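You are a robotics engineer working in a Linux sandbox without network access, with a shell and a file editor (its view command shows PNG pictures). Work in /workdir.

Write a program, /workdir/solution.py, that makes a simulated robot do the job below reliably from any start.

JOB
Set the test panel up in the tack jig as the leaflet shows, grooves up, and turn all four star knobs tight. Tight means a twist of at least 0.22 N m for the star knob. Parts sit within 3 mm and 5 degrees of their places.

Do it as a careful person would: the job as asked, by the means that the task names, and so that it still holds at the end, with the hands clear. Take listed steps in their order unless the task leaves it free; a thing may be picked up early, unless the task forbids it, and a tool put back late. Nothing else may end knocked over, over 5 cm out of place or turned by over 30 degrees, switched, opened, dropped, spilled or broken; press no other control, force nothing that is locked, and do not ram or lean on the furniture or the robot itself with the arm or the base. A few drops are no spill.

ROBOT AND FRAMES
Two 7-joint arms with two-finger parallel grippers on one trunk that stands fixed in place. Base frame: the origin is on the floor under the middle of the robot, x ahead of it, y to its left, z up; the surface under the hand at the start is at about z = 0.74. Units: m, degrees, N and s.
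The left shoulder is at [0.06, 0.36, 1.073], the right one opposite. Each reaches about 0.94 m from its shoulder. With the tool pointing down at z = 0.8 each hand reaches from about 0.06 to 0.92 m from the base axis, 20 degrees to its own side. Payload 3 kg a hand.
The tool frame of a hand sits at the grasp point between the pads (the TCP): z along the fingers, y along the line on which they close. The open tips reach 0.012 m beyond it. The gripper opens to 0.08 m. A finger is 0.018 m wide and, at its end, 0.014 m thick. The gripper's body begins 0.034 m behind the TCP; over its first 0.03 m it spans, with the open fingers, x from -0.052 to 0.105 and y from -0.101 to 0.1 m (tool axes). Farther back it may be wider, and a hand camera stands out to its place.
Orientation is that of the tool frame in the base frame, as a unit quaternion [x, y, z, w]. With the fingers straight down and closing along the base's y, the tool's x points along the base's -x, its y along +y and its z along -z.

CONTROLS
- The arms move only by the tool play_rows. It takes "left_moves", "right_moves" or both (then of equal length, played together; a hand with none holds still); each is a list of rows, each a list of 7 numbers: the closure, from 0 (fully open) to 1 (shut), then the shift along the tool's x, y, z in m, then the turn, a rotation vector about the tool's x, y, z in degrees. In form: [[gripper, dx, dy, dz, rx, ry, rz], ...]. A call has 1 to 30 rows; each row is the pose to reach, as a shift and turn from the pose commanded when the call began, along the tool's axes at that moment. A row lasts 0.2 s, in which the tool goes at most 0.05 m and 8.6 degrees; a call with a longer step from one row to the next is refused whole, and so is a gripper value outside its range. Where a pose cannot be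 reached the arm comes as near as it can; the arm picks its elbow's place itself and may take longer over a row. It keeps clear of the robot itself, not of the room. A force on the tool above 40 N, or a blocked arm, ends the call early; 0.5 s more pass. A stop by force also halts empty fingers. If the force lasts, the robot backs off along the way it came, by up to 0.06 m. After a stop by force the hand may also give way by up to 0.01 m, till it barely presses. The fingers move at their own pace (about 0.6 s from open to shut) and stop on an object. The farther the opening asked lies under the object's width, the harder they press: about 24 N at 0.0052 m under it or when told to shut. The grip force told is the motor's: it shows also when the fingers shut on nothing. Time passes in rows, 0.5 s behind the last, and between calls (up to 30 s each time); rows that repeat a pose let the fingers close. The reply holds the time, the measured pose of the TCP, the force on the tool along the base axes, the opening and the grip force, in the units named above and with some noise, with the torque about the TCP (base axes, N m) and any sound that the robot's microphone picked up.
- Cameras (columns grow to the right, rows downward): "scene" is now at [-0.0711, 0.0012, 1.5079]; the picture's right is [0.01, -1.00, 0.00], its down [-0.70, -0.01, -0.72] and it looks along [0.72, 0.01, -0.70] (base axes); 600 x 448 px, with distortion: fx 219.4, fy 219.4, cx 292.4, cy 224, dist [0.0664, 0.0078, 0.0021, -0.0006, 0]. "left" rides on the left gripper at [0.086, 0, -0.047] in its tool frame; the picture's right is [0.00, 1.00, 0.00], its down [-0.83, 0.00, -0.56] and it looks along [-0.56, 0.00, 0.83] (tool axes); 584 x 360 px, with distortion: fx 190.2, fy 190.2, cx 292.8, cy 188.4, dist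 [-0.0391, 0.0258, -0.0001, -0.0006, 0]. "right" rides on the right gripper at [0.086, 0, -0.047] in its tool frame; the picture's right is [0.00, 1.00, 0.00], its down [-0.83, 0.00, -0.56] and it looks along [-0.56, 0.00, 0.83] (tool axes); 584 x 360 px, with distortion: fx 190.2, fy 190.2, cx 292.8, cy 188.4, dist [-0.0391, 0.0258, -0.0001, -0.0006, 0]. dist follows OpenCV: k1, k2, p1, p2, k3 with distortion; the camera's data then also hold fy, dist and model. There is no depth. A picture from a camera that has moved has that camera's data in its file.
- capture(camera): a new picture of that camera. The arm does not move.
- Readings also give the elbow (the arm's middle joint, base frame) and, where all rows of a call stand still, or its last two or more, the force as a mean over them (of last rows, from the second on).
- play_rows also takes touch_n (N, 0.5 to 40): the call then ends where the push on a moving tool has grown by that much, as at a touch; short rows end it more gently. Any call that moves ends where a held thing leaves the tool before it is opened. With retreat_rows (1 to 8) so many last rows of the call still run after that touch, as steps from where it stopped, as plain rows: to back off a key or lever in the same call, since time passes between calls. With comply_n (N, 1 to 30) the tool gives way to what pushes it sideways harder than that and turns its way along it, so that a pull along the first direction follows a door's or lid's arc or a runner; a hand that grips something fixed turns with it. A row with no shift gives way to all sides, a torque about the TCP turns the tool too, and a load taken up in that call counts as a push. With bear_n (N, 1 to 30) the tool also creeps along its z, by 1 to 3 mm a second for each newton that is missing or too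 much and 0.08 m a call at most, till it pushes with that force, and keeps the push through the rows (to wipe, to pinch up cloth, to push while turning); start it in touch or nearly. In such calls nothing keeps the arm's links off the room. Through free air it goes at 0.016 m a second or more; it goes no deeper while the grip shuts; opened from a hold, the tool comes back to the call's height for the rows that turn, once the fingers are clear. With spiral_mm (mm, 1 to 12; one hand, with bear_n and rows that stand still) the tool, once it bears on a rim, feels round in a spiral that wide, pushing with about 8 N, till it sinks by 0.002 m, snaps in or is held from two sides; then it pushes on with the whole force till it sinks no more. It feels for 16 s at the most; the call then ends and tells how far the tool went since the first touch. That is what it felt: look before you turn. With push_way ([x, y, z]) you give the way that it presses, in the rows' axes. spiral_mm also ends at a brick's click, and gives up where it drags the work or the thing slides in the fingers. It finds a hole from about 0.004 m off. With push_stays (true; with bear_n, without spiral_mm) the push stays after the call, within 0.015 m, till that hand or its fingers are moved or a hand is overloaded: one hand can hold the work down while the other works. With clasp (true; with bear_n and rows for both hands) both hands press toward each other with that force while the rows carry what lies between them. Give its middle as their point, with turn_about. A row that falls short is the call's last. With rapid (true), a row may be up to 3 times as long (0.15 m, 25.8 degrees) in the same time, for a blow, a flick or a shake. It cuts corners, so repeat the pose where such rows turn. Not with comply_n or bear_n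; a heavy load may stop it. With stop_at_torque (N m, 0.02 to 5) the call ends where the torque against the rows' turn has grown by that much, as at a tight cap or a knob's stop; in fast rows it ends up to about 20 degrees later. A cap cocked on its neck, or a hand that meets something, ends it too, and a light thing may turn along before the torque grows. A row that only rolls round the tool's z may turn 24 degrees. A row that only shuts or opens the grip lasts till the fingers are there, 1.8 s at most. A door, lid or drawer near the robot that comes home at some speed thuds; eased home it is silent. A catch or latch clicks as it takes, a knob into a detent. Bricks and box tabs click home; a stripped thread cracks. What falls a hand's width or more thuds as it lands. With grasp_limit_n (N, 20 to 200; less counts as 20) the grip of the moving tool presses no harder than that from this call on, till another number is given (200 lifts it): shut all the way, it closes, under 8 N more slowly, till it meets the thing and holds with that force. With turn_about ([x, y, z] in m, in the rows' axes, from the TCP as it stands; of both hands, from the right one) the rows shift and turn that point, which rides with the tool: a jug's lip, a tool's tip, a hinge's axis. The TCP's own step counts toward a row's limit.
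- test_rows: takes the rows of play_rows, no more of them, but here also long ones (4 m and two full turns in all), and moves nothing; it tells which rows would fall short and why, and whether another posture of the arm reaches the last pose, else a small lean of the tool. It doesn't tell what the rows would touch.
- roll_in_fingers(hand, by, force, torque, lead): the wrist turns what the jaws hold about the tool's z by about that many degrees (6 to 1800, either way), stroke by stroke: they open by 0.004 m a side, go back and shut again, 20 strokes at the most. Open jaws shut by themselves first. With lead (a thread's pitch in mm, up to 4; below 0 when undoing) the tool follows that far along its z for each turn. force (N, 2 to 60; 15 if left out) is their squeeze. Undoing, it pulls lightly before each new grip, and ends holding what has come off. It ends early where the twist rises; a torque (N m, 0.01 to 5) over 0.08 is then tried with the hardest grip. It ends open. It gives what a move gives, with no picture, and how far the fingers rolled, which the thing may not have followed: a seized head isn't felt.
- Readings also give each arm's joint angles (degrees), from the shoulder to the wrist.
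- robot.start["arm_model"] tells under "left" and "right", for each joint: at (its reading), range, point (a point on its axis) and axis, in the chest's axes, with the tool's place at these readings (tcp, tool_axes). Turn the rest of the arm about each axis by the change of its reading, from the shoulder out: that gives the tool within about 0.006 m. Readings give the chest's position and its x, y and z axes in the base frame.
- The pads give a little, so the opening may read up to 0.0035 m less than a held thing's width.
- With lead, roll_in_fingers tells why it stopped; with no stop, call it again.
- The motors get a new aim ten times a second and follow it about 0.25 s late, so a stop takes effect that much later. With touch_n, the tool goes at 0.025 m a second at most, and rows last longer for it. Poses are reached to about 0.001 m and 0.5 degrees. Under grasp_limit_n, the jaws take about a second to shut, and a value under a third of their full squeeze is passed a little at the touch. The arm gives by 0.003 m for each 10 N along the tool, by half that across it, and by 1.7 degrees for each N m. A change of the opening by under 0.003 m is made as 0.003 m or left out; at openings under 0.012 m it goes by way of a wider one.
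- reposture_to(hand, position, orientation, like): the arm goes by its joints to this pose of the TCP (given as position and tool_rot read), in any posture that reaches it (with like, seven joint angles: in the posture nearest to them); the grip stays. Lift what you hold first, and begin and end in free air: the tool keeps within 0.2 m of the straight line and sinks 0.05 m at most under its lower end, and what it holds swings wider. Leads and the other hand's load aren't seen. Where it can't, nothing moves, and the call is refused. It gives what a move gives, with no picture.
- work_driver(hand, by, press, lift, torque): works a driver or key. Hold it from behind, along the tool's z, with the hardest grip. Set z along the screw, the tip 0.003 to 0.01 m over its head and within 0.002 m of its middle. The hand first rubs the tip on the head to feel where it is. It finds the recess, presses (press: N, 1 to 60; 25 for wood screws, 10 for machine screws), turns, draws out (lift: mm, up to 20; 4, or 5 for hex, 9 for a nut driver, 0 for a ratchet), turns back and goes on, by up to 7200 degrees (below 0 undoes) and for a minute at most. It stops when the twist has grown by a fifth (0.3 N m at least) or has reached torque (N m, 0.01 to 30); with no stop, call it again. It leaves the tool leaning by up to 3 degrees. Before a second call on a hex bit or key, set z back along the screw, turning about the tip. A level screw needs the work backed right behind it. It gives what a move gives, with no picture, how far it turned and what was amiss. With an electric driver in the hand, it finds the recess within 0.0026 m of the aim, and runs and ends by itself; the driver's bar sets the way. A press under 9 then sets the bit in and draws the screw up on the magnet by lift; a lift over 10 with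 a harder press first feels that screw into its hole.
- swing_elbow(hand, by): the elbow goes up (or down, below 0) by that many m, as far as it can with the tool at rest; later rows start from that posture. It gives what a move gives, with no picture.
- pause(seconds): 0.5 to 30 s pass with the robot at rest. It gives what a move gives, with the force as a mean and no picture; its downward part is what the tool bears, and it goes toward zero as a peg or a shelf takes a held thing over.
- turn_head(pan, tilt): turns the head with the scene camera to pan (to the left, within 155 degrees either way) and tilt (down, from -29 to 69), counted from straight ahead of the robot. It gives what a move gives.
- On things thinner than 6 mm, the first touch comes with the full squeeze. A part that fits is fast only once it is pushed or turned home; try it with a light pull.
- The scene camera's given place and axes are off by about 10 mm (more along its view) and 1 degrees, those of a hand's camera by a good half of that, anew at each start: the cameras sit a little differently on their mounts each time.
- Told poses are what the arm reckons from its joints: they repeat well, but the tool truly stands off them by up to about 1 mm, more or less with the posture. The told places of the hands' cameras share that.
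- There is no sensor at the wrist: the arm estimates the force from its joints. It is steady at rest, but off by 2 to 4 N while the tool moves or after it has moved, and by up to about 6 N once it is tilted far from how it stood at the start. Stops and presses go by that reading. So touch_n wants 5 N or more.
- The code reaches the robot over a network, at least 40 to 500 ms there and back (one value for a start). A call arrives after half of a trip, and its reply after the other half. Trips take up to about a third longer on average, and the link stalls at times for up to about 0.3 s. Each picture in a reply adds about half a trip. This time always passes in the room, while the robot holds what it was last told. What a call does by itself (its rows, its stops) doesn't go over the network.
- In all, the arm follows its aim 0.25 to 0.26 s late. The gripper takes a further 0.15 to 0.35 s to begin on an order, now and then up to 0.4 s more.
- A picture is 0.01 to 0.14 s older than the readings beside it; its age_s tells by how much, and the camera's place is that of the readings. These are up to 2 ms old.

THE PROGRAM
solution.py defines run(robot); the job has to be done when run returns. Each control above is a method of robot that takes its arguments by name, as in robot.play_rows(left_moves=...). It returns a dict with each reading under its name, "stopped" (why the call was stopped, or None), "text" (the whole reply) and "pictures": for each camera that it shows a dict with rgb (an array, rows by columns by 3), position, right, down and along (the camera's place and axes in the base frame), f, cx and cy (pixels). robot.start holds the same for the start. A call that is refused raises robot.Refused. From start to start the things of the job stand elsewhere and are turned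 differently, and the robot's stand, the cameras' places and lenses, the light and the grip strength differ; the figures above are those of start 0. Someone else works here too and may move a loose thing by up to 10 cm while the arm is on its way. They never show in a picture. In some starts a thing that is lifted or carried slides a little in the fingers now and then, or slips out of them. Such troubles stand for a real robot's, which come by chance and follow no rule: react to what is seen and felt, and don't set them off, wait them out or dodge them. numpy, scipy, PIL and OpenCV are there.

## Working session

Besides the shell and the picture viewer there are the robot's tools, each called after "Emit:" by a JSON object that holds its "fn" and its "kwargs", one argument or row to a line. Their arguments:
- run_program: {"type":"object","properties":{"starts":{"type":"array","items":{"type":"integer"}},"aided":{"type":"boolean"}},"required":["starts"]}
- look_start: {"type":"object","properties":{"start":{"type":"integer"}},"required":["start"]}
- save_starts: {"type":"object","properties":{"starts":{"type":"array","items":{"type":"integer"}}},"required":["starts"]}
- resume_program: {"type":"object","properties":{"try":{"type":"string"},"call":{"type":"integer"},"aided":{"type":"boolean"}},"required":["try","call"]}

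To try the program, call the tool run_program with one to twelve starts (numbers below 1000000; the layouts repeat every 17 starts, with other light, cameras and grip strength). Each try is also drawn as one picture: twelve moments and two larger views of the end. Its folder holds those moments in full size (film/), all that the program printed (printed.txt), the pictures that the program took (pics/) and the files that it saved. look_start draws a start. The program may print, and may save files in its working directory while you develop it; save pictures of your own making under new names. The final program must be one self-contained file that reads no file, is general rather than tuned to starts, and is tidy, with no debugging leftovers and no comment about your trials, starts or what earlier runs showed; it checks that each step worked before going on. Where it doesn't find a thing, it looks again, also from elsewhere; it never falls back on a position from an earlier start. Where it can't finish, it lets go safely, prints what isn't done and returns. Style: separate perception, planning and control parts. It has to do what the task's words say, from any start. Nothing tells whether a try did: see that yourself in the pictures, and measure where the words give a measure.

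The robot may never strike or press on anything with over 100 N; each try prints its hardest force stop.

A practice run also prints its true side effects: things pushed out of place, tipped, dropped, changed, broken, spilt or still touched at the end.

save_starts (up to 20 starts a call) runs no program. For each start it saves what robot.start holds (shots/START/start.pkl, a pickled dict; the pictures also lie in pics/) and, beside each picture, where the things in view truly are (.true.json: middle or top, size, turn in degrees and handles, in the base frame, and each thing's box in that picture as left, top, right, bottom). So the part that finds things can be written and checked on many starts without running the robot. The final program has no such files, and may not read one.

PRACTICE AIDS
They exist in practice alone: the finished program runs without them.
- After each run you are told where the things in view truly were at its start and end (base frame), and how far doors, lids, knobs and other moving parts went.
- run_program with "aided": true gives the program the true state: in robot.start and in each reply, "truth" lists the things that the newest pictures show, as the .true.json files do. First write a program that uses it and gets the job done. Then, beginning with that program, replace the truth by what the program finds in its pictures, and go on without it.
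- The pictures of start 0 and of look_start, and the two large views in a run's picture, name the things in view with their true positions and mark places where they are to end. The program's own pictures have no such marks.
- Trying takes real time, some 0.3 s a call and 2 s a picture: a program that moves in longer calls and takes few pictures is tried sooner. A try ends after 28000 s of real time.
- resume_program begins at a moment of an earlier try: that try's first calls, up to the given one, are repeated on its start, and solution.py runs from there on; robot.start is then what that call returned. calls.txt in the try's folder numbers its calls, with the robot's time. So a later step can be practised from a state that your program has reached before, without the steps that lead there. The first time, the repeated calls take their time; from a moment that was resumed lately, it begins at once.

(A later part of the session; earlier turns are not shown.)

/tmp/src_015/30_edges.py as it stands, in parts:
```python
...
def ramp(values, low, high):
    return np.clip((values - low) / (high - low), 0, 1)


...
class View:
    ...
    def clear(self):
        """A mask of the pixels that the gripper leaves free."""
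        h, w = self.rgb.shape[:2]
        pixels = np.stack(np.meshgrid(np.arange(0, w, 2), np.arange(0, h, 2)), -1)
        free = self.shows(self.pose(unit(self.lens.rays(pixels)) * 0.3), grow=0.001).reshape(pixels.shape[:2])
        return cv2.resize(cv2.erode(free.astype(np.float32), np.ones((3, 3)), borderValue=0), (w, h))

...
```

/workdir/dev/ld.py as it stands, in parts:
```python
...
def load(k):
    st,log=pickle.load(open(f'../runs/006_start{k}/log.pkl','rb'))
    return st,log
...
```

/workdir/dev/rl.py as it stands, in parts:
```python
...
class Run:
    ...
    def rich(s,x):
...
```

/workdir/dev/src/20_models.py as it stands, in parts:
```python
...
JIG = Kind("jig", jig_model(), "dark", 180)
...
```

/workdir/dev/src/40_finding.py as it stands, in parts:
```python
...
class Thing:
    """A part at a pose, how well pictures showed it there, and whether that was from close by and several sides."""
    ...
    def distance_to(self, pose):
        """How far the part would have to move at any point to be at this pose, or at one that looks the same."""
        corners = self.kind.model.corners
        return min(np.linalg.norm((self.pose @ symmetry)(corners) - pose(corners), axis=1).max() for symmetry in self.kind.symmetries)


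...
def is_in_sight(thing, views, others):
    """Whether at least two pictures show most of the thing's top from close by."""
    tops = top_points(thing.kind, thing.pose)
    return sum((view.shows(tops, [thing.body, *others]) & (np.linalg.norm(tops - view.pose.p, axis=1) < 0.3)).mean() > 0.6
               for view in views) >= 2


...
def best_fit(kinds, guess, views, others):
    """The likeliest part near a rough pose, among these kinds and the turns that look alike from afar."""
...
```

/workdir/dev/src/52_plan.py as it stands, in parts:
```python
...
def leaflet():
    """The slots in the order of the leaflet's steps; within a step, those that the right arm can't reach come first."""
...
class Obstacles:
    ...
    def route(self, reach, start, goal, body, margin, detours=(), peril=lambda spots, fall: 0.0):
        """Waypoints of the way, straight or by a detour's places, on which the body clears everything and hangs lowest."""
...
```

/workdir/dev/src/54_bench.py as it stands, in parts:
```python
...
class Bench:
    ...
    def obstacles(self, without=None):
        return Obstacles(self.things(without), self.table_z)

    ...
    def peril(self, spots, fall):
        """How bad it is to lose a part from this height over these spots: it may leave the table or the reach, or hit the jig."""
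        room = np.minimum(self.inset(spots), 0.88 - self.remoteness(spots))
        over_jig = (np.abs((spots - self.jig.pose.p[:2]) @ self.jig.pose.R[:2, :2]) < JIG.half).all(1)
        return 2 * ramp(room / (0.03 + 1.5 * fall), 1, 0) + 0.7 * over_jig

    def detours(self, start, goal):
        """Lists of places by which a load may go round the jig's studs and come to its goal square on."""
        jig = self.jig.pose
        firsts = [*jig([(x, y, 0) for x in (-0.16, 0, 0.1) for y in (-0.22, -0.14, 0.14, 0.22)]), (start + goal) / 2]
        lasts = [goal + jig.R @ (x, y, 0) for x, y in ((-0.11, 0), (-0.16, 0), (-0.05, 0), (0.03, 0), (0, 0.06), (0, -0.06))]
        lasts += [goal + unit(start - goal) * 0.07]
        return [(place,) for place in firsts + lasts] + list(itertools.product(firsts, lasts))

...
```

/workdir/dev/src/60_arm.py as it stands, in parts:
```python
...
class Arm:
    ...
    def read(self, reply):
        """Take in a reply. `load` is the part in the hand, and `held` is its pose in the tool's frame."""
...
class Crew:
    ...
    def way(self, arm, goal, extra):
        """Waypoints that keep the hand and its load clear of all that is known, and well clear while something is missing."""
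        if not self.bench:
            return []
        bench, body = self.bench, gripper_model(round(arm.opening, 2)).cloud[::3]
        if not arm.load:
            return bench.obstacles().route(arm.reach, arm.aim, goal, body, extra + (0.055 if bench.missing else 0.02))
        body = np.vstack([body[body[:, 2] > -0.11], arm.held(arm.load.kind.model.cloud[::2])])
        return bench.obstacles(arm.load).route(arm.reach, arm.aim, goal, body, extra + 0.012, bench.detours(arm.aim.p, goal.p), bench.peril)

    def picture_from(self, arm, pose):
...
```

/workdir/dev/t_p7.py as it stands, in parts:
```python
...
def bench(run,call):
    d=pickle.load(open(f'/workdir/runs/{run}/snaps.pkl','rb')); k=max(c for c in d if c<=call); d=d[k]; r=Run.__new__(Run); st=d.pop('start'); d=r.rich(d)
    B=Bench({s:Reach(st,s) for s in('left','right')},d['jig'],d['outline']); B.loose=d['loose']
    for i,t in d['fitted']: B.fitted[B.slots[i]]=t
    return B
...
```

```bash
cd /workdir/dev; cat src/40_finding.py; cat t_p7.py; cat odd.sh nv.sh; cat t_v.py
```

```text
# ======================================================================
# Perception: finding the jig and the parts
# ======================================================================

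@dataclass(eq=False)
class Thing:
    """A part at a pose, how well pictures showed it there, and whether that was from close by and several sides."""
    kind: Kind
    pose: Pose
    score: float = 0.0
    sure: bool = False

    @property
    def body(self):
        return self.kind.model, self.pose

    @property
    def centre(self):
        return self.pose(self.kind.middle)

    @property
    def is_upright(self):
        return self.pose.tilt < 3

    def distance_to(self, pose):
        """How far the part would have to move at any point to be at this pose, or at one that looks the same."""
        corners = self.kind.model.corners
        return min(np.linalg.norm((self.pose @ symmetry)(corners) - pose(corners), axis=1).max() for symmetry in self.kind.symmetries)


class TopView:
    """Several pictures laid over each other as one map of a level plane."""

    CELL = 0.0025

    def __init__(self, views, low, high):
        self.views = views
        xs, ys = (np.arange(low[k], high[k], self.CELL) for k in (0, 1))
        self.cells = np.stack(np.meshgrid(xs, ys, indexing="ij"), -1)

    def layer(self, colour, z):
        """The share of this colour in each cell at height z; near and steep views count most, unseen cells are 0.4."""
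        points = np.dstack([self.cells, np.full(self.cells.shape[:2], z)]).astype(np.float32)
        total, weight = 0.4e-4, 1e-4
        for view in self.views:
            way = view.pose.p - points
            fineness = ramp(way[..., 2] / np.linalg.norm(way, axis=-1) ** 3, 1.5, 40)
            share, clear = np.moveaxis(view.sample(view.project(points), np.dstack([view.colours[colour], view.clear])), -1, 0)
            total, weight = total + fineness * clear * share, weight + fineness * clear
        return (total / weight).astype(np.float32)

    def table_outline(self, z):
        """The convex outline of the table top."""
        mask = cv2.morphologyEx((self.layer("table", z) > 0.6).astype(np.uint8), cv2.MORPH_OPEN, np.ones((7, 7)))
        _, labels, stats, _ = cv2.connectedComponentsWithStats(mask)
        large = np.isin(labels, 1 + np.flatnonzero(stats[1:, 4] > 0.2 * stats[1:, 4].max()))
        return cv2.convexHull(self.cells[large].astype(np.float32))

    def within(self, pose, half):
        return (np.abs((self.cells - pose.p[:2]) @ pose.R[:2, :2]) < half).all(-1)

    def rectangles(self, colour, z, half, yaws, count, taken=(), least=0.3):
        """The best level poses for a rectangle of this colour and half size, clear of the taken things."""
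        share = self.layer(colour, z)
        for thing in taken:
            share[self.within(thing.pose, thing.kind.half + 0.002)] = 0
        reach = int((np.hypot(*half) + 0.012) / self.CELL)
        grid = np.stack(np.meshgrid(*[np.arange(-reach, reach + 1) * self.CELL] * 2, indexing="ij"), -1)
        best, best_yaw = np.full(share.shape, -1.0), np.zeros(share.shape)
        for yaw in yaws:
            beyond = (np.abs(grid @ turn(UP, yaw)[:2, :2]) - half).max(-1)
            inside, ring = ramp(beyond, 0.001, -0.001), ramp(np.abs(beyond - 0.006), 0.005, 0.003)
            score = cv2.filter2D(share, -1, (inside / inside.sum() - ring / ring.sum()).astype(np.float32))
            best_yaw[score > best] = yaw
            best = np.maximum(best, score)
        found = []
        while len(found) < count and best.max() > least:
            cell = np.unravel_index(best.argmax(), best.shape)
            found.append(Pose.flat(*self.cells[cell], z, best_yaw[cell]))
            best[self.within(found[-1], np.array(half) * 1.4 + 0.004)] = -1
        return found


def nudged(pose, v):
    """The pose shifted by v[0:3] and turned about the vertical by v[3] radians."""
    return Pose(pose.p + v[:3], turn(UP, np.degrees(v[3])) @ pose.R)


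def jig_edges(model, facing_upper, facing_lower):
    fittings = np.isin(model.tags, ("frame", "rail", "hole"))
    return (model.upper[:, 2] > 0.99) & (fittings | ((model.tags == "plate") & (facing_lower < 0)))


JIG_POLARITY = np.where(JIG.model.tags == "plate", 0, 1)


def find_jig(views, table_z):
    """The rough pose of the jig: the dark rectangle of its plate."""
    z = table_z + PLATE_THICKNESS
    top = TopView(views, (0.35, -0.5), (1.1, 0.5))
    found = top.rectangles(JIG.colour, z, (0.110, 0.140), np.arange(-45, 46, 3), 1, least=0.35)
    return found[0] if found else None


def calibrate(views, jig):
    """Fit the jig's pose and the camera's mounting error to pictures from several sides; None if they don't agree."""
    camera, x = views[0].camera, np.zeros(10)
    for reach in (12, 12, 9, 7, 5, 4, 3, 2, 2):
        sets = [EdgeSet(view, JIG.model, nudged(jig, x), choose=jig_edges).search(reach, JIG_POLARITY) for view in views]

        def misfit(v):
            return np.concatenate([e.misfit(nudged(jig, v), e.view.told @ Pose.twist(v[4:])) for e in sets])

        spread = [0.05, 0.05, 0.01, 0.2] + [0.01] * 3 + [0.02] * 3
        x, _ = robust_fit(misfit, np.concatenate([e.weight for e in sets]), x, spread, max(reach / 4, 0.5))
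        camera.error = x[4:]
    return nudged(jig, x) if np.concatenate([e.matched() for e in sets]).mean() > 0.8 else None


def top_edges(model, facing_upper, facing_lower):
    return model.upper[:, 2] > 0.6


def telling_edges(kind, pose, view, others):
    """Bright metal mirrors the table in its sides, so only its top shows well; other parts show by their outline."""
    if kind.colour == "metal":
        return EdgeSet(view, kind.model, pose, others, top_edges)
    return EdgeSet(view, kind.model, pose, others, rim_only=True)


def fit_upright(kind, pose, views, others=(), by_colour=True):
    """Slide and turn an upright part till its edges meet those in the pictures, at first perhaps by its colour."""
    x = np.zeros(4)
    views = [v for v in views if v.frames(pose(kind.model.cloud)).mean() > 0.3]
    for reach in ((9, 5, 3, 2) if by_colour else (6, 4, 3, 2)) if views else ():
        sets = [telling_edges(kind, nudged(pose, x), view, others) for view in views]
        sets = [e.search_colour(reach, kind.colour) if by_colour and reach > 3 else e.search(reach) for e in sets]
        x, _ = robust_fit(lambda v: np.concatenate([e.misfit(nudged(pose, v)) for e in sets]),
                          np.concatenate([e.weight for e in sets]), x, (0.01, 0.01, 1e-5, 0.2), max(reach / 4, 0.5), 2)
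    pose = nudged(pose, x)
    return Thing(kind, pose, likeness(kind, pose, views, others))


def top_points(kind, pose):
    points, normals = kind.model.skin
    return pose(points[(normals @ pose.R.T)[:, 2] > 0.8])


def likeness(kind, pose, views, others=()):
    """From 0 to 1: how well the pictures show this part at this pose, by its colour and its edges."""
    tops = top_points(kind, pose)
    fills, edges = [], []
    for view in views:
        seen = view.shows(tops, [(kind.model, pose), *others])
        if seen.mean() > 0.25:
            fills.append(view.sample(view.project(tops[seen]), view.colours[kind.colour]))
            e = telling_edges(kind, pose, view, others).search(2.5, floor=3.0)
            edges.append(e.weight * np.exp(-0.5 * (e.offset / 0.9) ** 2))
    if not edges or not len(np.concatenate(edges)):
        return 0.0
    return float(ramp(np.concatenate(fills).mean(), 0.2, 0.8) * np.concatenate(edges).mean())


def refit(kind, pose, views, others):
    """An upright part that should be about at this pose, as the pictures show it."""
    return max((fit_upright(kind, pose, views, others, by_colour) for by_colour in (True, False)), key=lambda fit: fit.score)


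def is_in_sight(thing, views, others):
    """Whether at least two pictures show most of the thing's top from close by."""
    tops = top_points(thing.kind, thing.pose)
    return sum((view.shows(tops, [thing.body, *others]) & (np.linalg.norm(tops - view.pose.p, axis=1) < 0.3)).mean() > 0.6
               for view in views) >= 2


def is_gone(thing, view, others):
    """Whether the picture plainly shows bare table where the thing should be."""
    tops = top_points(thing.kind, thing.pose)
    seen = view.shows(tops, [thing.body, *others]) & (np.linalg.norm(tops - view.pose.p, axis=1) < 0.35)
    return seen.mean() > 0.5 and view.sample(view.project(tops[seen]), view.colours["table"]).mean() > 0.45


def guesses(kind, top, table_z, count, taken):
    """Rough poses at which the map shows something like this part's top."""
    half, height, foot = kind.half, kind.height, table_z
    yaws = np.arange(0, 180, 3 if kind.is_long else 15)
    if kind in (MIDDLE, SILL):
        half, height = (0.024, 0.080), 0.027
    elif kind is KNOB:
        half, yaws = (0.015, 0.015), (0,)
    elif kind is PIN:
        half, yaws, foot = (0.009, 0.009), (0,), table_z + RACK_FLOOR
    return [pose.raised(-height) for pose in top.rectangles(kind.colour, foot + height, half, yaws, count, taken, 0.2)]


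def best_fit(kinds, guess, views, others):
    """The likeliest part near a rough pose, among these kinds and the turns that look alike from afar."""
    fits = []
    for kind in kinds:
        plank = kind in (MIDDLE, SILL)
        for angle, step in itertools.product({SILL: (0, 180), TAB: (0, 90), KNOB: (0, 20, 40)}.get(kind, (0,)),
                                             (-0.006, 0, 0.006) if plank else (0,)):
            fits.append(fit_upright(kind, guess @ Pose.flat(step, 0, 0, angle), views, others, by_colour=not plank))
    return max(fits, key=lambda thing: thing.score)


def overlap(a, b):
    return (a.kind.model.distance(a.pose.inv()(b.pose(b.kind.model.cloud))) < -0.003).any()


def stands_alone(thing, views, known):
    """From 0 to 1: whether there is table top round the part, and its looks aren't just those of a known thing."""
    (a, b), steps = thing.kind.half + 0.010, np.linspace(-1, 1, 12)
    ring = thing.pose([point for t in steps for s in SIGNS for point in ((s * a, t * b, 0), (t * a, s * b, 0))])
    tops = top_points(thing.kind, thing.pose)[::3]
    grey = [other.body for other in known if other.kind.colour in ("metal", "black", "dark")]
    around, fresh = [], []
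    for view in views:
        spots = ring[view.shows(ring, [thing.body, *(other.body for other in known)])]
        around += list(view.sample(view.project(spots), view.colours["table"] + view.colours["yellow"]))
        behind = view.ground(view.project(tops), thing.pose.p[2])
        if view.shows(tops).mean() > 0.5:
            fresh.append(view.shows(behind, grey).mean())
    return float(ramp(np.mean(around or [1]), 0.3, 0.6) * ramp(max(fresh, default=0), 0.2, 0.6))


def find_parts(top, table_z, wanted, known=(), least=0.35):
    """Upright parts on the table: up to wanted[kind] of each kind, apart from the known things."""
    found = []
    for group in ((CLAMP, BACKING), (MIDDLE, SILL), (KNOB, TAB, PIN), (RACK,)):
        taken, fits = [*known, *found], []
        others = [thing.body for thing in taken]
        for kinds in [group] if SILL in group else [(kind,) for kind in group]:
            count = sum(wanted.get(kind, 0) for kind in kinds)
            apart = [thing for thing in taken if {thing.kind, kinds[0]} != {PIN, RACK}]
            for guess in guesses(kinds[0], top, table_z, count + 5, apart) if count else ():
                near = sorted(top.views, key=lambda view: np.linalg.norm(view.pose.p - guess.p))[:4]
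                if stands_alone(Thing(kinds[0], guess), near, apart) > 0.2:
                    fits.append(best_fit(kinds, guess, near, others))
                    fits[-1].score *= stands_alone(fits[-1], near, apart)
        for thing in sorted(fits, key=lambda thing: -thing.score):
            room = sum(other.kind is thing.kind for other in found) < wanted.get(thing.kind, 0)
            clash = any(overlap(other, thing) for other in (*known, *found) if {thing.kind, other.kind} != {PIN, RACK})
            if room and thing.score > least and not clash:
                found.append(thing)
    return found


def fit_jig(jig, view, others):
    """The jig's pose as this one picture shows it, which takes out the arm's own error at this place."""
    x = np.zeros(4)
    for reach in (5, 3, 2):
        edges = EdgeSet(view, JIG.model, nudged(jig, x), others, jig_edges).search(reach, JIG_POLARITY)
        x, _ = robust_fit(lambda v: edges.misfit(nudged(jig, v)), 0.3 * edges.weight, x,
                          (0.001, 0.001, 0.0003, 0.01), max(reach / 4, 0.5), 2)
    return nudged(jig, x)
# far long parts: how far out can they be fetched
from t_p2 import *
def bench(run,call):
    d=pickle.load(open(f'/workdir/runs/{run}/snaps.pkl','rb')); k=max(c for c in d if c<=call); d=d[k]; r=Run.__new__(Run); st=d.pop('start'); d=r.rich(d)
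    B=Bench({s:Reach(st,s) for s in('left','right')},d['jig'],d['outline']); B.loose=d['loose']
    for i,t in d['fitted']: B.fitted[B.slots[i]]=t
    return B
if __name__=='__main__':
  for k in (SILL,CLAMP): print(len(presses(k)))
  for x,y,yaw in ((.948,.333,0),(.96,.333,0),(.97,.333,0),(.975,.36,0),(.96,.25,15),(.96,.42,-15),(.95,.33,180),(.97,.33,180)):
    B=bench('022_start42',204); t=[t for t in B.loose if t.kind is SILL][0]; t.pose=Pose.flat(x,y,t.pose.p[2],yaw); print('--',x,y,yaw)
    for i in range(5):
        slot=B.open_slots()[0]; t0=time.time(); m=B.next_move(slot)
        print(describe(slot,m), M(m.press.tool.p) if isinstance(m,Drag) else '', f'{time.time()-t0:.0f}s')
        if not isinstance(m,Drag): break
        m.thing.pose=m.thing.pose.shifted(m.shifts[-1])
  for x,y,yaw in ((.93,-.2,0),(.94,-.2,0),(.95,-.25,10),(.96,-.33,0),(.92,-.13,0),(.93,-.42,-10)):
    B=bench('022_start40',300); ts=[t for t in B.loose if t.kind is CLAMP]; t=max(ts,key=lambda t:t.pose.p[0]); t.pose=Pose.flat(x,y,t.pose.p[2],yaw); print('--',x,y,yaw,len(ts),B.open_slots()[0])
    for i in range(5):
        slot=B.open_slots()[0]; t0=time.time(); m=B.next_move(slot)
        print(describe(slot,m), M(m.press.tool.p) if isinstance(m,Drag) else '', f'{time.time()-t0:.0f}s')
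        if not isinstance(m,Drag): break
        m.thing.pose=m.thing.pose.shifted(m.shifts[-1])
#!/bin/bash
# odd.sh RUNGLOB : anything unusual in the notes
for f in /workdir/runs/$1; do echo "== $(basename $f)"; grep -E "SETBACK|firm|spiral|felt|NO MOVE|search|closer|MOVE.*tilt [1-9]|Trace|Error" $f/notes.txt | sed 's/, /,/g; s/\.0\b//g; s/  */ /g; s/ tilt 0$//; s/ yaw [-0-9.]*//' | cut -c1-${2:-120}; done
#!/bin/bash
# nv.sh RUN from to : notes, compact
f=$(ls -d /workdir/runs/$1*|head -1)
awk -v a=${2:-0} -v b=${3:-99999} '{n=substr($1,2)+0; if($1~/^\[/&&n>=a&&n<=b)print}' $f/notes.txt | sed 's/, /,/g; s/\.0\b//g; s/-0\b\([],]\)/0\1/g; s/  */ /g; s/ tilt 0//; s/ open.*//' | cut -c1-${4:-150}
# t_v.py RUN scale cols call.. : the pictures taken at or before these calls, with overlay of traced results
from rl import *
import sys
r=Run(sys.argv[1]); ims=[]
for c in map(int,sys.argv[4:]):
    v=r.at(c); th=[]
    for f,n,a,k,res,t in r.log:
        if n==v.call:
            a=r.rich(a); res=r.rich(res)
            if f=='find_held': th.append(Thing(a[0],v.tool@res))
            elif f=='end_shows': th.append(a[0])
            elif isinstance(res,Thing): th.append(res)
    im=overlay(v,th,int(sys.argv[2]),label=False); cv2.putText(im,str(v.call),(5,15),0,.5,(255,255,0)); ims.append(im)
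save(ims,int(sys.argv[3]))
```

```bash
cd /workdir/dev; python - <<'E'
import re
p='src/54_bench.py'; s=open(p).read()
s=s.replace("""        return 2 * ramp(room / (0.03 + 1.5 * fall), 1, 0) + 0.7 * over_jig
""","""        return 3 * ramp(room / (0.04 + 1.5 * fall), 1, 0) + 30 * ramp(room, 0.03, 0) + 0.7 * over_jig
""")
open(p,'w').write(s)
p='src/60_arm.py'; s=open(p).read()
s=s.replace("""        return bench.obstacles(arm.load).route(arm.reach, arm.aim, goal, body, extra + 0.012, bench.detours(arm.aim.p, goal.p), bench.peril)
""","""        detours = bench.detours(arm.aim.p, goal.p) if arm.load.kind.is_long else ()
        return bench.obstacles(arm.load).route(arm.reach, arm.aim, goal, body, extra + 0.012, detours, bench.peril)
""")
open(p,'w').write(s)
E
python build.py x_dev.py; cat build.py; cat t_p2.py | head -20; python t_r1.py 022_start40
```

```text
import sys,glob,os
here=os.path.dirname(os.path.abspath(__file__))
parts=[open(here+'/doc.py').read().rstrip()+'\n\n' if os.path.exists(here+'/doc.py') else '',open(here+'/hdr.py').read().rstrip()]
s=parts[0]+parts[1]
for f in sorted(glob.glob(here+'/src/*.py'))+sys.argv[1:]: s+='\n\n\n'+open(f).read().strip()
open('/workdir/solution.py','w').write(s+'\n')
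compile(s,'solution.py','exec')
# planner dry run on an old snapshot
from rl import *
import time,sys
def oldbench(name):
    d=pickle.load(open(f'/workdir/runs/{name}/s0.pkl','rb')); r=Run.__new__(Run); st=d.pop('start'); d=r.rich(d)
    B=Bench({s:Reach(st,s) for s in('left','right')},d['jig'],d['outline']); B.loose=d['loose']; return B
def lean_of(T): return round(np.degrees(np.arcsin(T.R[2,0])))
def describe(slot,m):
    if m is None: return f'NO MOVE {slot}'
    if isinstance(m,Drag): return f'DRAG {m.thing.kind.name} {M(m.thing.pose.p)} {M(m.shifts[-1])} lean {lean_of(m.press.tool)}'
    if m.slot: return f'FIT {slot} {m.side} {m.cost:.1f} lean {lean_of(m.grip.tool)}'
    return f'MOVE {m.thing.kind.name} {m.side} {m.cost:.1f} {M(m.thing.centre)} tilt {m.take.part.tilt:.0f}>{m.leave.part.tilt:.0f} lean {lean_of(m.take.tool)}>{lean_of(m.leave.tool)} w {M(m.grip.width)} to {M(m.leave.part.p)}'
def step(B,show=True):
    slot=B.open_slots()[0]; t=time.time(); m=B.next_move(slot)
    if show or m is None: print(describe(slot,m),f'{time.time()-t:.1f}s')
    if m is None: return None
    if isinstance(m,Drag): m.thing.pose=m.thing.pose.shifted(m.shifts[-1])
    elif m.slot: B.forget(m.thing); m.thing.pose=B.jig.pose@slot.place; B.fitted[slot]=m.thing
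    else: m.thing.pose=m.leave.part
    return m
far backing bar          fit l rows 46 stops 5 fall mean 26 max 47 minspare 30 1.1s
near backing bar         fit l rows 27 stops 5 fall mean 52 max 71 minspare 51 0.4s
far left run-off tab     fit l rows 27 stops 4 fall mean 75 max 107 minspare 56 0.0s
near left run-off tab    fit l rows 20 stops 4 fall mean 66 max 107 minspare 63 0.0s
far right run-off tab    fit r rows 36 stops 3 fall mean 47 max 66 minspare 53 0.0s
near right run-off tab   fit r rows 11 stops 3 fall mean 33 max 47 minspare 29 0.0s
middle plank             fit l rows 26 stops 5 fall mean 57 max 80 minspare 29 0.5s
near sill plank          fit l rows 27 stops 5 fall mean 56 max 69 minspare 59 0.4s
far sill plank           fit l rows 29 stops 5 fall mean 55 max 69 minspare 8 0.4s
far left stop pin        mov r rows 20 stops 4 fall mean 45 max 71 minspare 96 0.0s
far left stop pin        fit l rows 21 stops 3 fall mean 72 max 85 minspare 28 0.0s
near left stop pin       fit r rows 28 stops 4 fall mean 84 max 107 minspare 65 0.0s
far right stop pin       fit r rows 33 stops 4 fall mean 81 max 107 minspare 16 0.0s
near right stop pin      fit r rows 28 stops 5 fall mean 81 max 107 minspare 115 0.0s
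far clamp bar            mov r rows 50 stops 8 fall mean 24 max 44 minspare 37 1.0s
far clamp bar            fit l rows 48 stops 5 fall mean 57 max 107 minspare 20 0.8s
near clamp bar           fit r rows 23 stops 5 fall mean 81 max 107 minspare 30 0.4s
far left star knob       fit l rows 22 stops 3 fall mean 85 max 107 minspare 22 0.0s
near left star knob      fit l rows 20 stops 3 fall mean 93 max 107 minspare 33 0.0s
far right star knob      fit r rows 20 stops 3 fall mean 68 max 107 minspare 16 0.0s
near right star knob     fit r rows 13 stops 3 fall mean 70 max 107 minspare 102 0.0s
```

View /workdir/v/m.png

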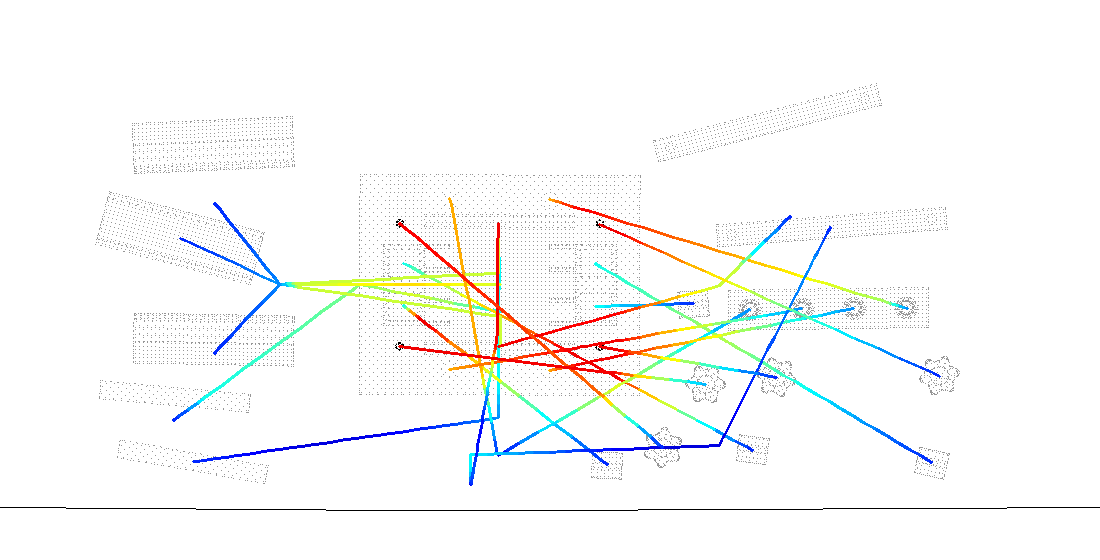

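```bash
cd /workdir/dev; sed -i 's/detours = bench.detours(arm.aim.p, goal.p) if arm.load.kind.is_long else ()/detours = () if arm.load.kind in (PIN, KNOB) else bench.detours(arm.aim.p, goal.p)/' src/60_arm.py; python build.py x_dev.py; cat rl.py; cat t_id.py; ls /workdir/runs | tail -30
```

```text
from lib import *
KINDS={k.name:k for k in (BACKING,TAB,MIDDLE,SILL,PIN,CLAMP,KNOB,RACK,JIG)}
class Run:
    def __init__(s,name):
        s.dir=glob.glob(f'/workdir/runs/{name}*')[0]; s.log,s.raw=pickle.load(open(s.dir+'/log.pkl','rb')); s.cams={}; s.v={}
    def view(s,i):
        if i not in s.v:
            p,c,o,n=s.raw[i]; cam=None
            if c:
                key=tuple(c[1])
                if key not in s.cams: s.cams[key]=HandCamera(Pose(c[0][1],c[0][2])); s.cams[key].error=c[1]; s.cams[key].table_tone=c[2]
                cam=s.cams[key]
            s.v[i]=View(p,cam,o); s.v[i].call=n
        return s.v[i]
    def at(s,call): return s.view([i for i,r in enumerate(s.raw) if r[3]<=call][-1])
    def rich(s,x):
        if isinstance(x,tuple):
            if x[0]=='Pose': return Pose(x[1],x[2])
            if x[0]=='Kind': return KINDS[x[1]]
            if x[0]=='Model': return KINDS[x[1]].model
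            if x[0]=='Thing': return Thing(KINDS[x[1]],s.rich(x[2]),*x[3:])
            if x[0]=='View': return s.view(x[1])
        if isinstance(x,list): return [s.rich(y) for y in x]
        if isinstance(x,dict): return {k:s.rich(v) for k,v in x.items()}
        return x
    def calls(s,name): return [(n,s.rich(a),s.rich(k),s.rich(r),t) for f,n,a,k,r,t in s.log if f==name]
def M(v): return np.round(np.asarray(v)*1000,1).tolist()
def D(pose): return f"{M(pose.p)} {np.round(Rotation.from_matrix(pose.R).as_rotvec(degrees=True),1).tolist()}"
def around(view,pts,m=25):
    u=view.project(pts); h,w=view.rgb.shape[:2]
    return (*np.clip(u.min(0)-m,0,(w,h)),*np.clip(u.max(0)+m,0,(w,h)))
# re-run logged identify calls and compare with the truth
from rl import *
import sys,time
from multiprocessing import Pool
def err(res,t):
    c=[x for x in t if x['name']==res.kind.name]
    if not c: return None
    x=min(c,key=lambda x:np.linalg.norm(x['centre']-res.centre)); tl=res.pose.tilt
    return round(np.linalg.norm(x['centre']-res.centre)*1e3,1),x['tilt'],round(tl)
def job(name):
    r=Run(name); out=[]
    for i,(n,a,k,res,t) in enumerate(r.calls('identify')):
        if len(sys.argv)>2 and not any(w in a[0].name for w in sys.argv[2:]): continue
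        f=identify(*a); e0,e1=err(res,t),err(f,t)
        ok=lambda e:e and e[0]<3.5 and abs(e[1]-e[2])<10
        out.append((name,n,a[0].name,ok(e0),ok(e1),round(res.score,2),round(f.score,2),e0,e1))
    return out
if __name__=='__main__':
    names=[os.path.basename(d) for d in sorted(glob.glob('/workdir/runs/'+sys.argv[1]))]
    with Pool(2) as p: R=sum(p.map(job,names,1),[])
    print(len(R),'ok before',sum(bool(x[3]) for x in R),'now',sum(bool(x[4]) for x in R))
    for x in R:
        if not(x[3] and x[4]) or x[6]<0.22: print(*x)
016_start25
016_start26
017_start17
017_start18
017_start19
018_start27
018_start28
018_start29
018_start30
018_start31
018_start32
018_start33
018_start35
018_start38
019_start30
020_start27
021_start29
022_start27
022_start29
022_start30
022_start32
022_start39
022_start40
022_start41
022_start42
023_start42
024_start43
024_start44
024_start45
024_start46
```

```bash
cd /workdir/dev; cat > t_slot.py <<'E'
# best_fit at open slots: true and false positives
from rl import *
import sys
from multiprocessing import Pool
def job(name):
    r=Run(name); out=[]; done=set()
    for f,n,a,k,res,t in r.log:
        if f!='identify': continue
        key=(n,a[0][1])
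        if key in done: continue
        done.add(key)
        kind,views,known=r.rich(a[:3]); res=r.rich(res)
        jig=[x for x in known if x.kind is JIG][0]; others=[x.body for x in known]
        for slot in leaflet():
            pose=jig.pose@slot.place
            if slot.kind is not kind or any(x.kind is kind and np.linalg.norm((x.pose.p-pose.p)[:2])<0.004 for x in known): continue
            if not is_in_sight(Thing(kind,pose),views,others): continue
            s=best_fit((kind,),pose,views,others)
            c=[np.linalg.norm(x['centre']-s.centre) for x in t if x['name']==kind.name]
            out.append((name[-7:],n,str(slot)[4:],round(s.score,2),round(Thing(kind,pose).distance_to(s.pose)*1e3,1),round(min(c)*1e3,1) if c else None,'id',round(res.score,2),round(np.linalg.norm(res.centre-s.centre)*1e3)))
        r.v.clear()
    return out
if __name__=='__main__':
    names=[os.path.basename(d) for g in sys.argv[1:] for d in sorted(glob.glob('/workdir/runs/'+g))]
    with Pool(2) as p: R=sum(p.map(job,names,1),[])
    print(len(R))
    for x in R:
        if x[3]>0.25 or (x[5] is not None and x[5]<5): print(*x)
E
time python t_slot.py '024*' '022*'
```

```text
134
start43 133 near right run-off tab 0.34 30.6 135.5 id 0.53 135
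start43 234 near right run-off tab 0.29 10.5 200.7 id 0.59 200
start43 268 far right run-off tab 0.3 4.9 189.6 id 0.42 243
start43 511 near sill plank 0.31 6.3 96.0 id 0.44 95
start43 511 middle plank 0.6 6.2 1.1 id 0.18 7
start43 519 middle plank 0.72 5.7 1.4 id 0.09 4
start43 527 middle plank 0.73 6.0 1.6 id 0.01 10
start43 527 far backing bar 0.0 0.7 1.4 id 0.12 52
start43 527 near backing bar 0.28 0.6 1.7 id 0.12 8
start43 535 far backing bar 0.0 1.0 1.6 id 0.2 51
start43 535 near backing bar 0.31 0.8 0.9 id 0.2 8
start43 543 middle plank 0.71 4.8 0.3 id 0.15 291
start43 553 far backing bar 0.0 2.1 2.1 id 0.24 138
start43 563 far backing bar 0.0 1.1 1.6 id 0.06 33
start43 579 middle plank 0.69 5.8 1.6 id 0.04 16
start43 587 far backing bar 0.0 2.7 2.3 id -0.01 12
start43 604 far backing bar 0.0 1.2 0.6 id -0.0 60
start43 627 far backing bar 0.0 1.6 1.8 id -0.03 60
start43 627 near left run-off tab 0.27 3.6 0.7 id 0.21 1
start43 635 near left run-off tab 0.7 1.3 2.4 id 0.19 1
start43 635 far right run-off tab 0.59 3.4 3.9 id 0.19 200
start43 635 near right run-off tab 0.65 3.5 4.2 id 0.19 195
start43 644 middle plank 0.65 5.3 0.3 id 0.15 2
start43 654 middle plank 0.69 5.5 2.1 id 0.21 2
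start43 662 far right run-off tab 0.37 9.5 9.9 id 0.22 44
start43 662 near right run-off tab 0.68 0.6 1.1 id 0.22 0
start43 713 near backing bar 0.62 1.4 2.2 id 0.32 1
start44 212 middle plank 0.67 6.6 0.7 id 0.12 10
start44 220 middle plank 0.73 6.8 0.7 id 0.23 0
start44 220 near backing bar 0.67 1.7 1.7 id 0.35 1
start44 248 far backing bar 0.66 1.1 0.8 id 0.38 1
start44 820 near left run-off tab 0.52 7.1 7.3 id 0.17 7
start44 828 near left run-off tab 0.52 6.9 7.1 id 0.19 7
start44 918 near right stop pin 0.52 3.4 3.1 id 0.11 310
start44 1051 near sill plank 0.72 1.9 0.8 id 0.19 2
start44 1051 near left stop pin 0.37 1.5 1.5 id 0.23 3
start44 1051 near right stop pin 0.37 1.4 1.5 id 0.23 101
start44 1059 near left stop pin 0.4 0.6 1.9 id 0.2 3
start44 1059 near right stop pin 0.47 1.9 2.2 id 0.2 100
start44 1067 near right stop pin 0.39 1.3 2.3 id 0.19 3
start44 1144 near sill plank 0.71 1.8 0.8 id 0.2 2
start44 1144 near left stop pin 0.4 1.9 1.4 id 0.2 2
start44 1144 near right stop pin 0.42 1.5 1.5 id 0.2 100
start44 1152 near left stop pin 0.4 0.5 1.9 id 0.21 3
start44 1152 near right stop pin 0.5 1.9 2.2 id 0.21 100
start44 1160 near right stop pin 0.43 1.2 2.3 id 0.21 3
start44 1208 near left run-off tab 0.52 7.2 7.3 id 0.17 7
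start44 1216 near left run-off tab 0.53 7.1 7.3 id 0.17 7
start44 1232 near sill plank 0.74 1.9 0.9 id 0.18 2
start44 1232 near left stop pin 0.4 2.0 1.5 id 0.25 1
start44 1232 near right stop pin 0.44 1.3 1.4 id 0.25 100
start44 1240 near left stop pin 0.45 0.2 1.6 id 0.2 0
start44 1240 near right stop pin 0.56 2.1 2.1 id 0.2 99
start44 1248 near right stop pin 0.4 1.7 2.7 id 0.23 4
start30 53 far backing bar 0.65 0.8 0.8 id 0.35 1
start32 89 far right run-off tab 0.3 3.2 167.6 id 0.52 168
start32 89 near right run-off tab 0.31 6.0 123.7 id 0.52 124
start32 99 near right run-off tab 0.29 30.0 123.3 id 0.5 124
start41 99 far right run-off tab 0.29 4.8 190.2 id 0.58 230
real	0m20.548s
user	0m37.101s
sys	0m2.208s
```

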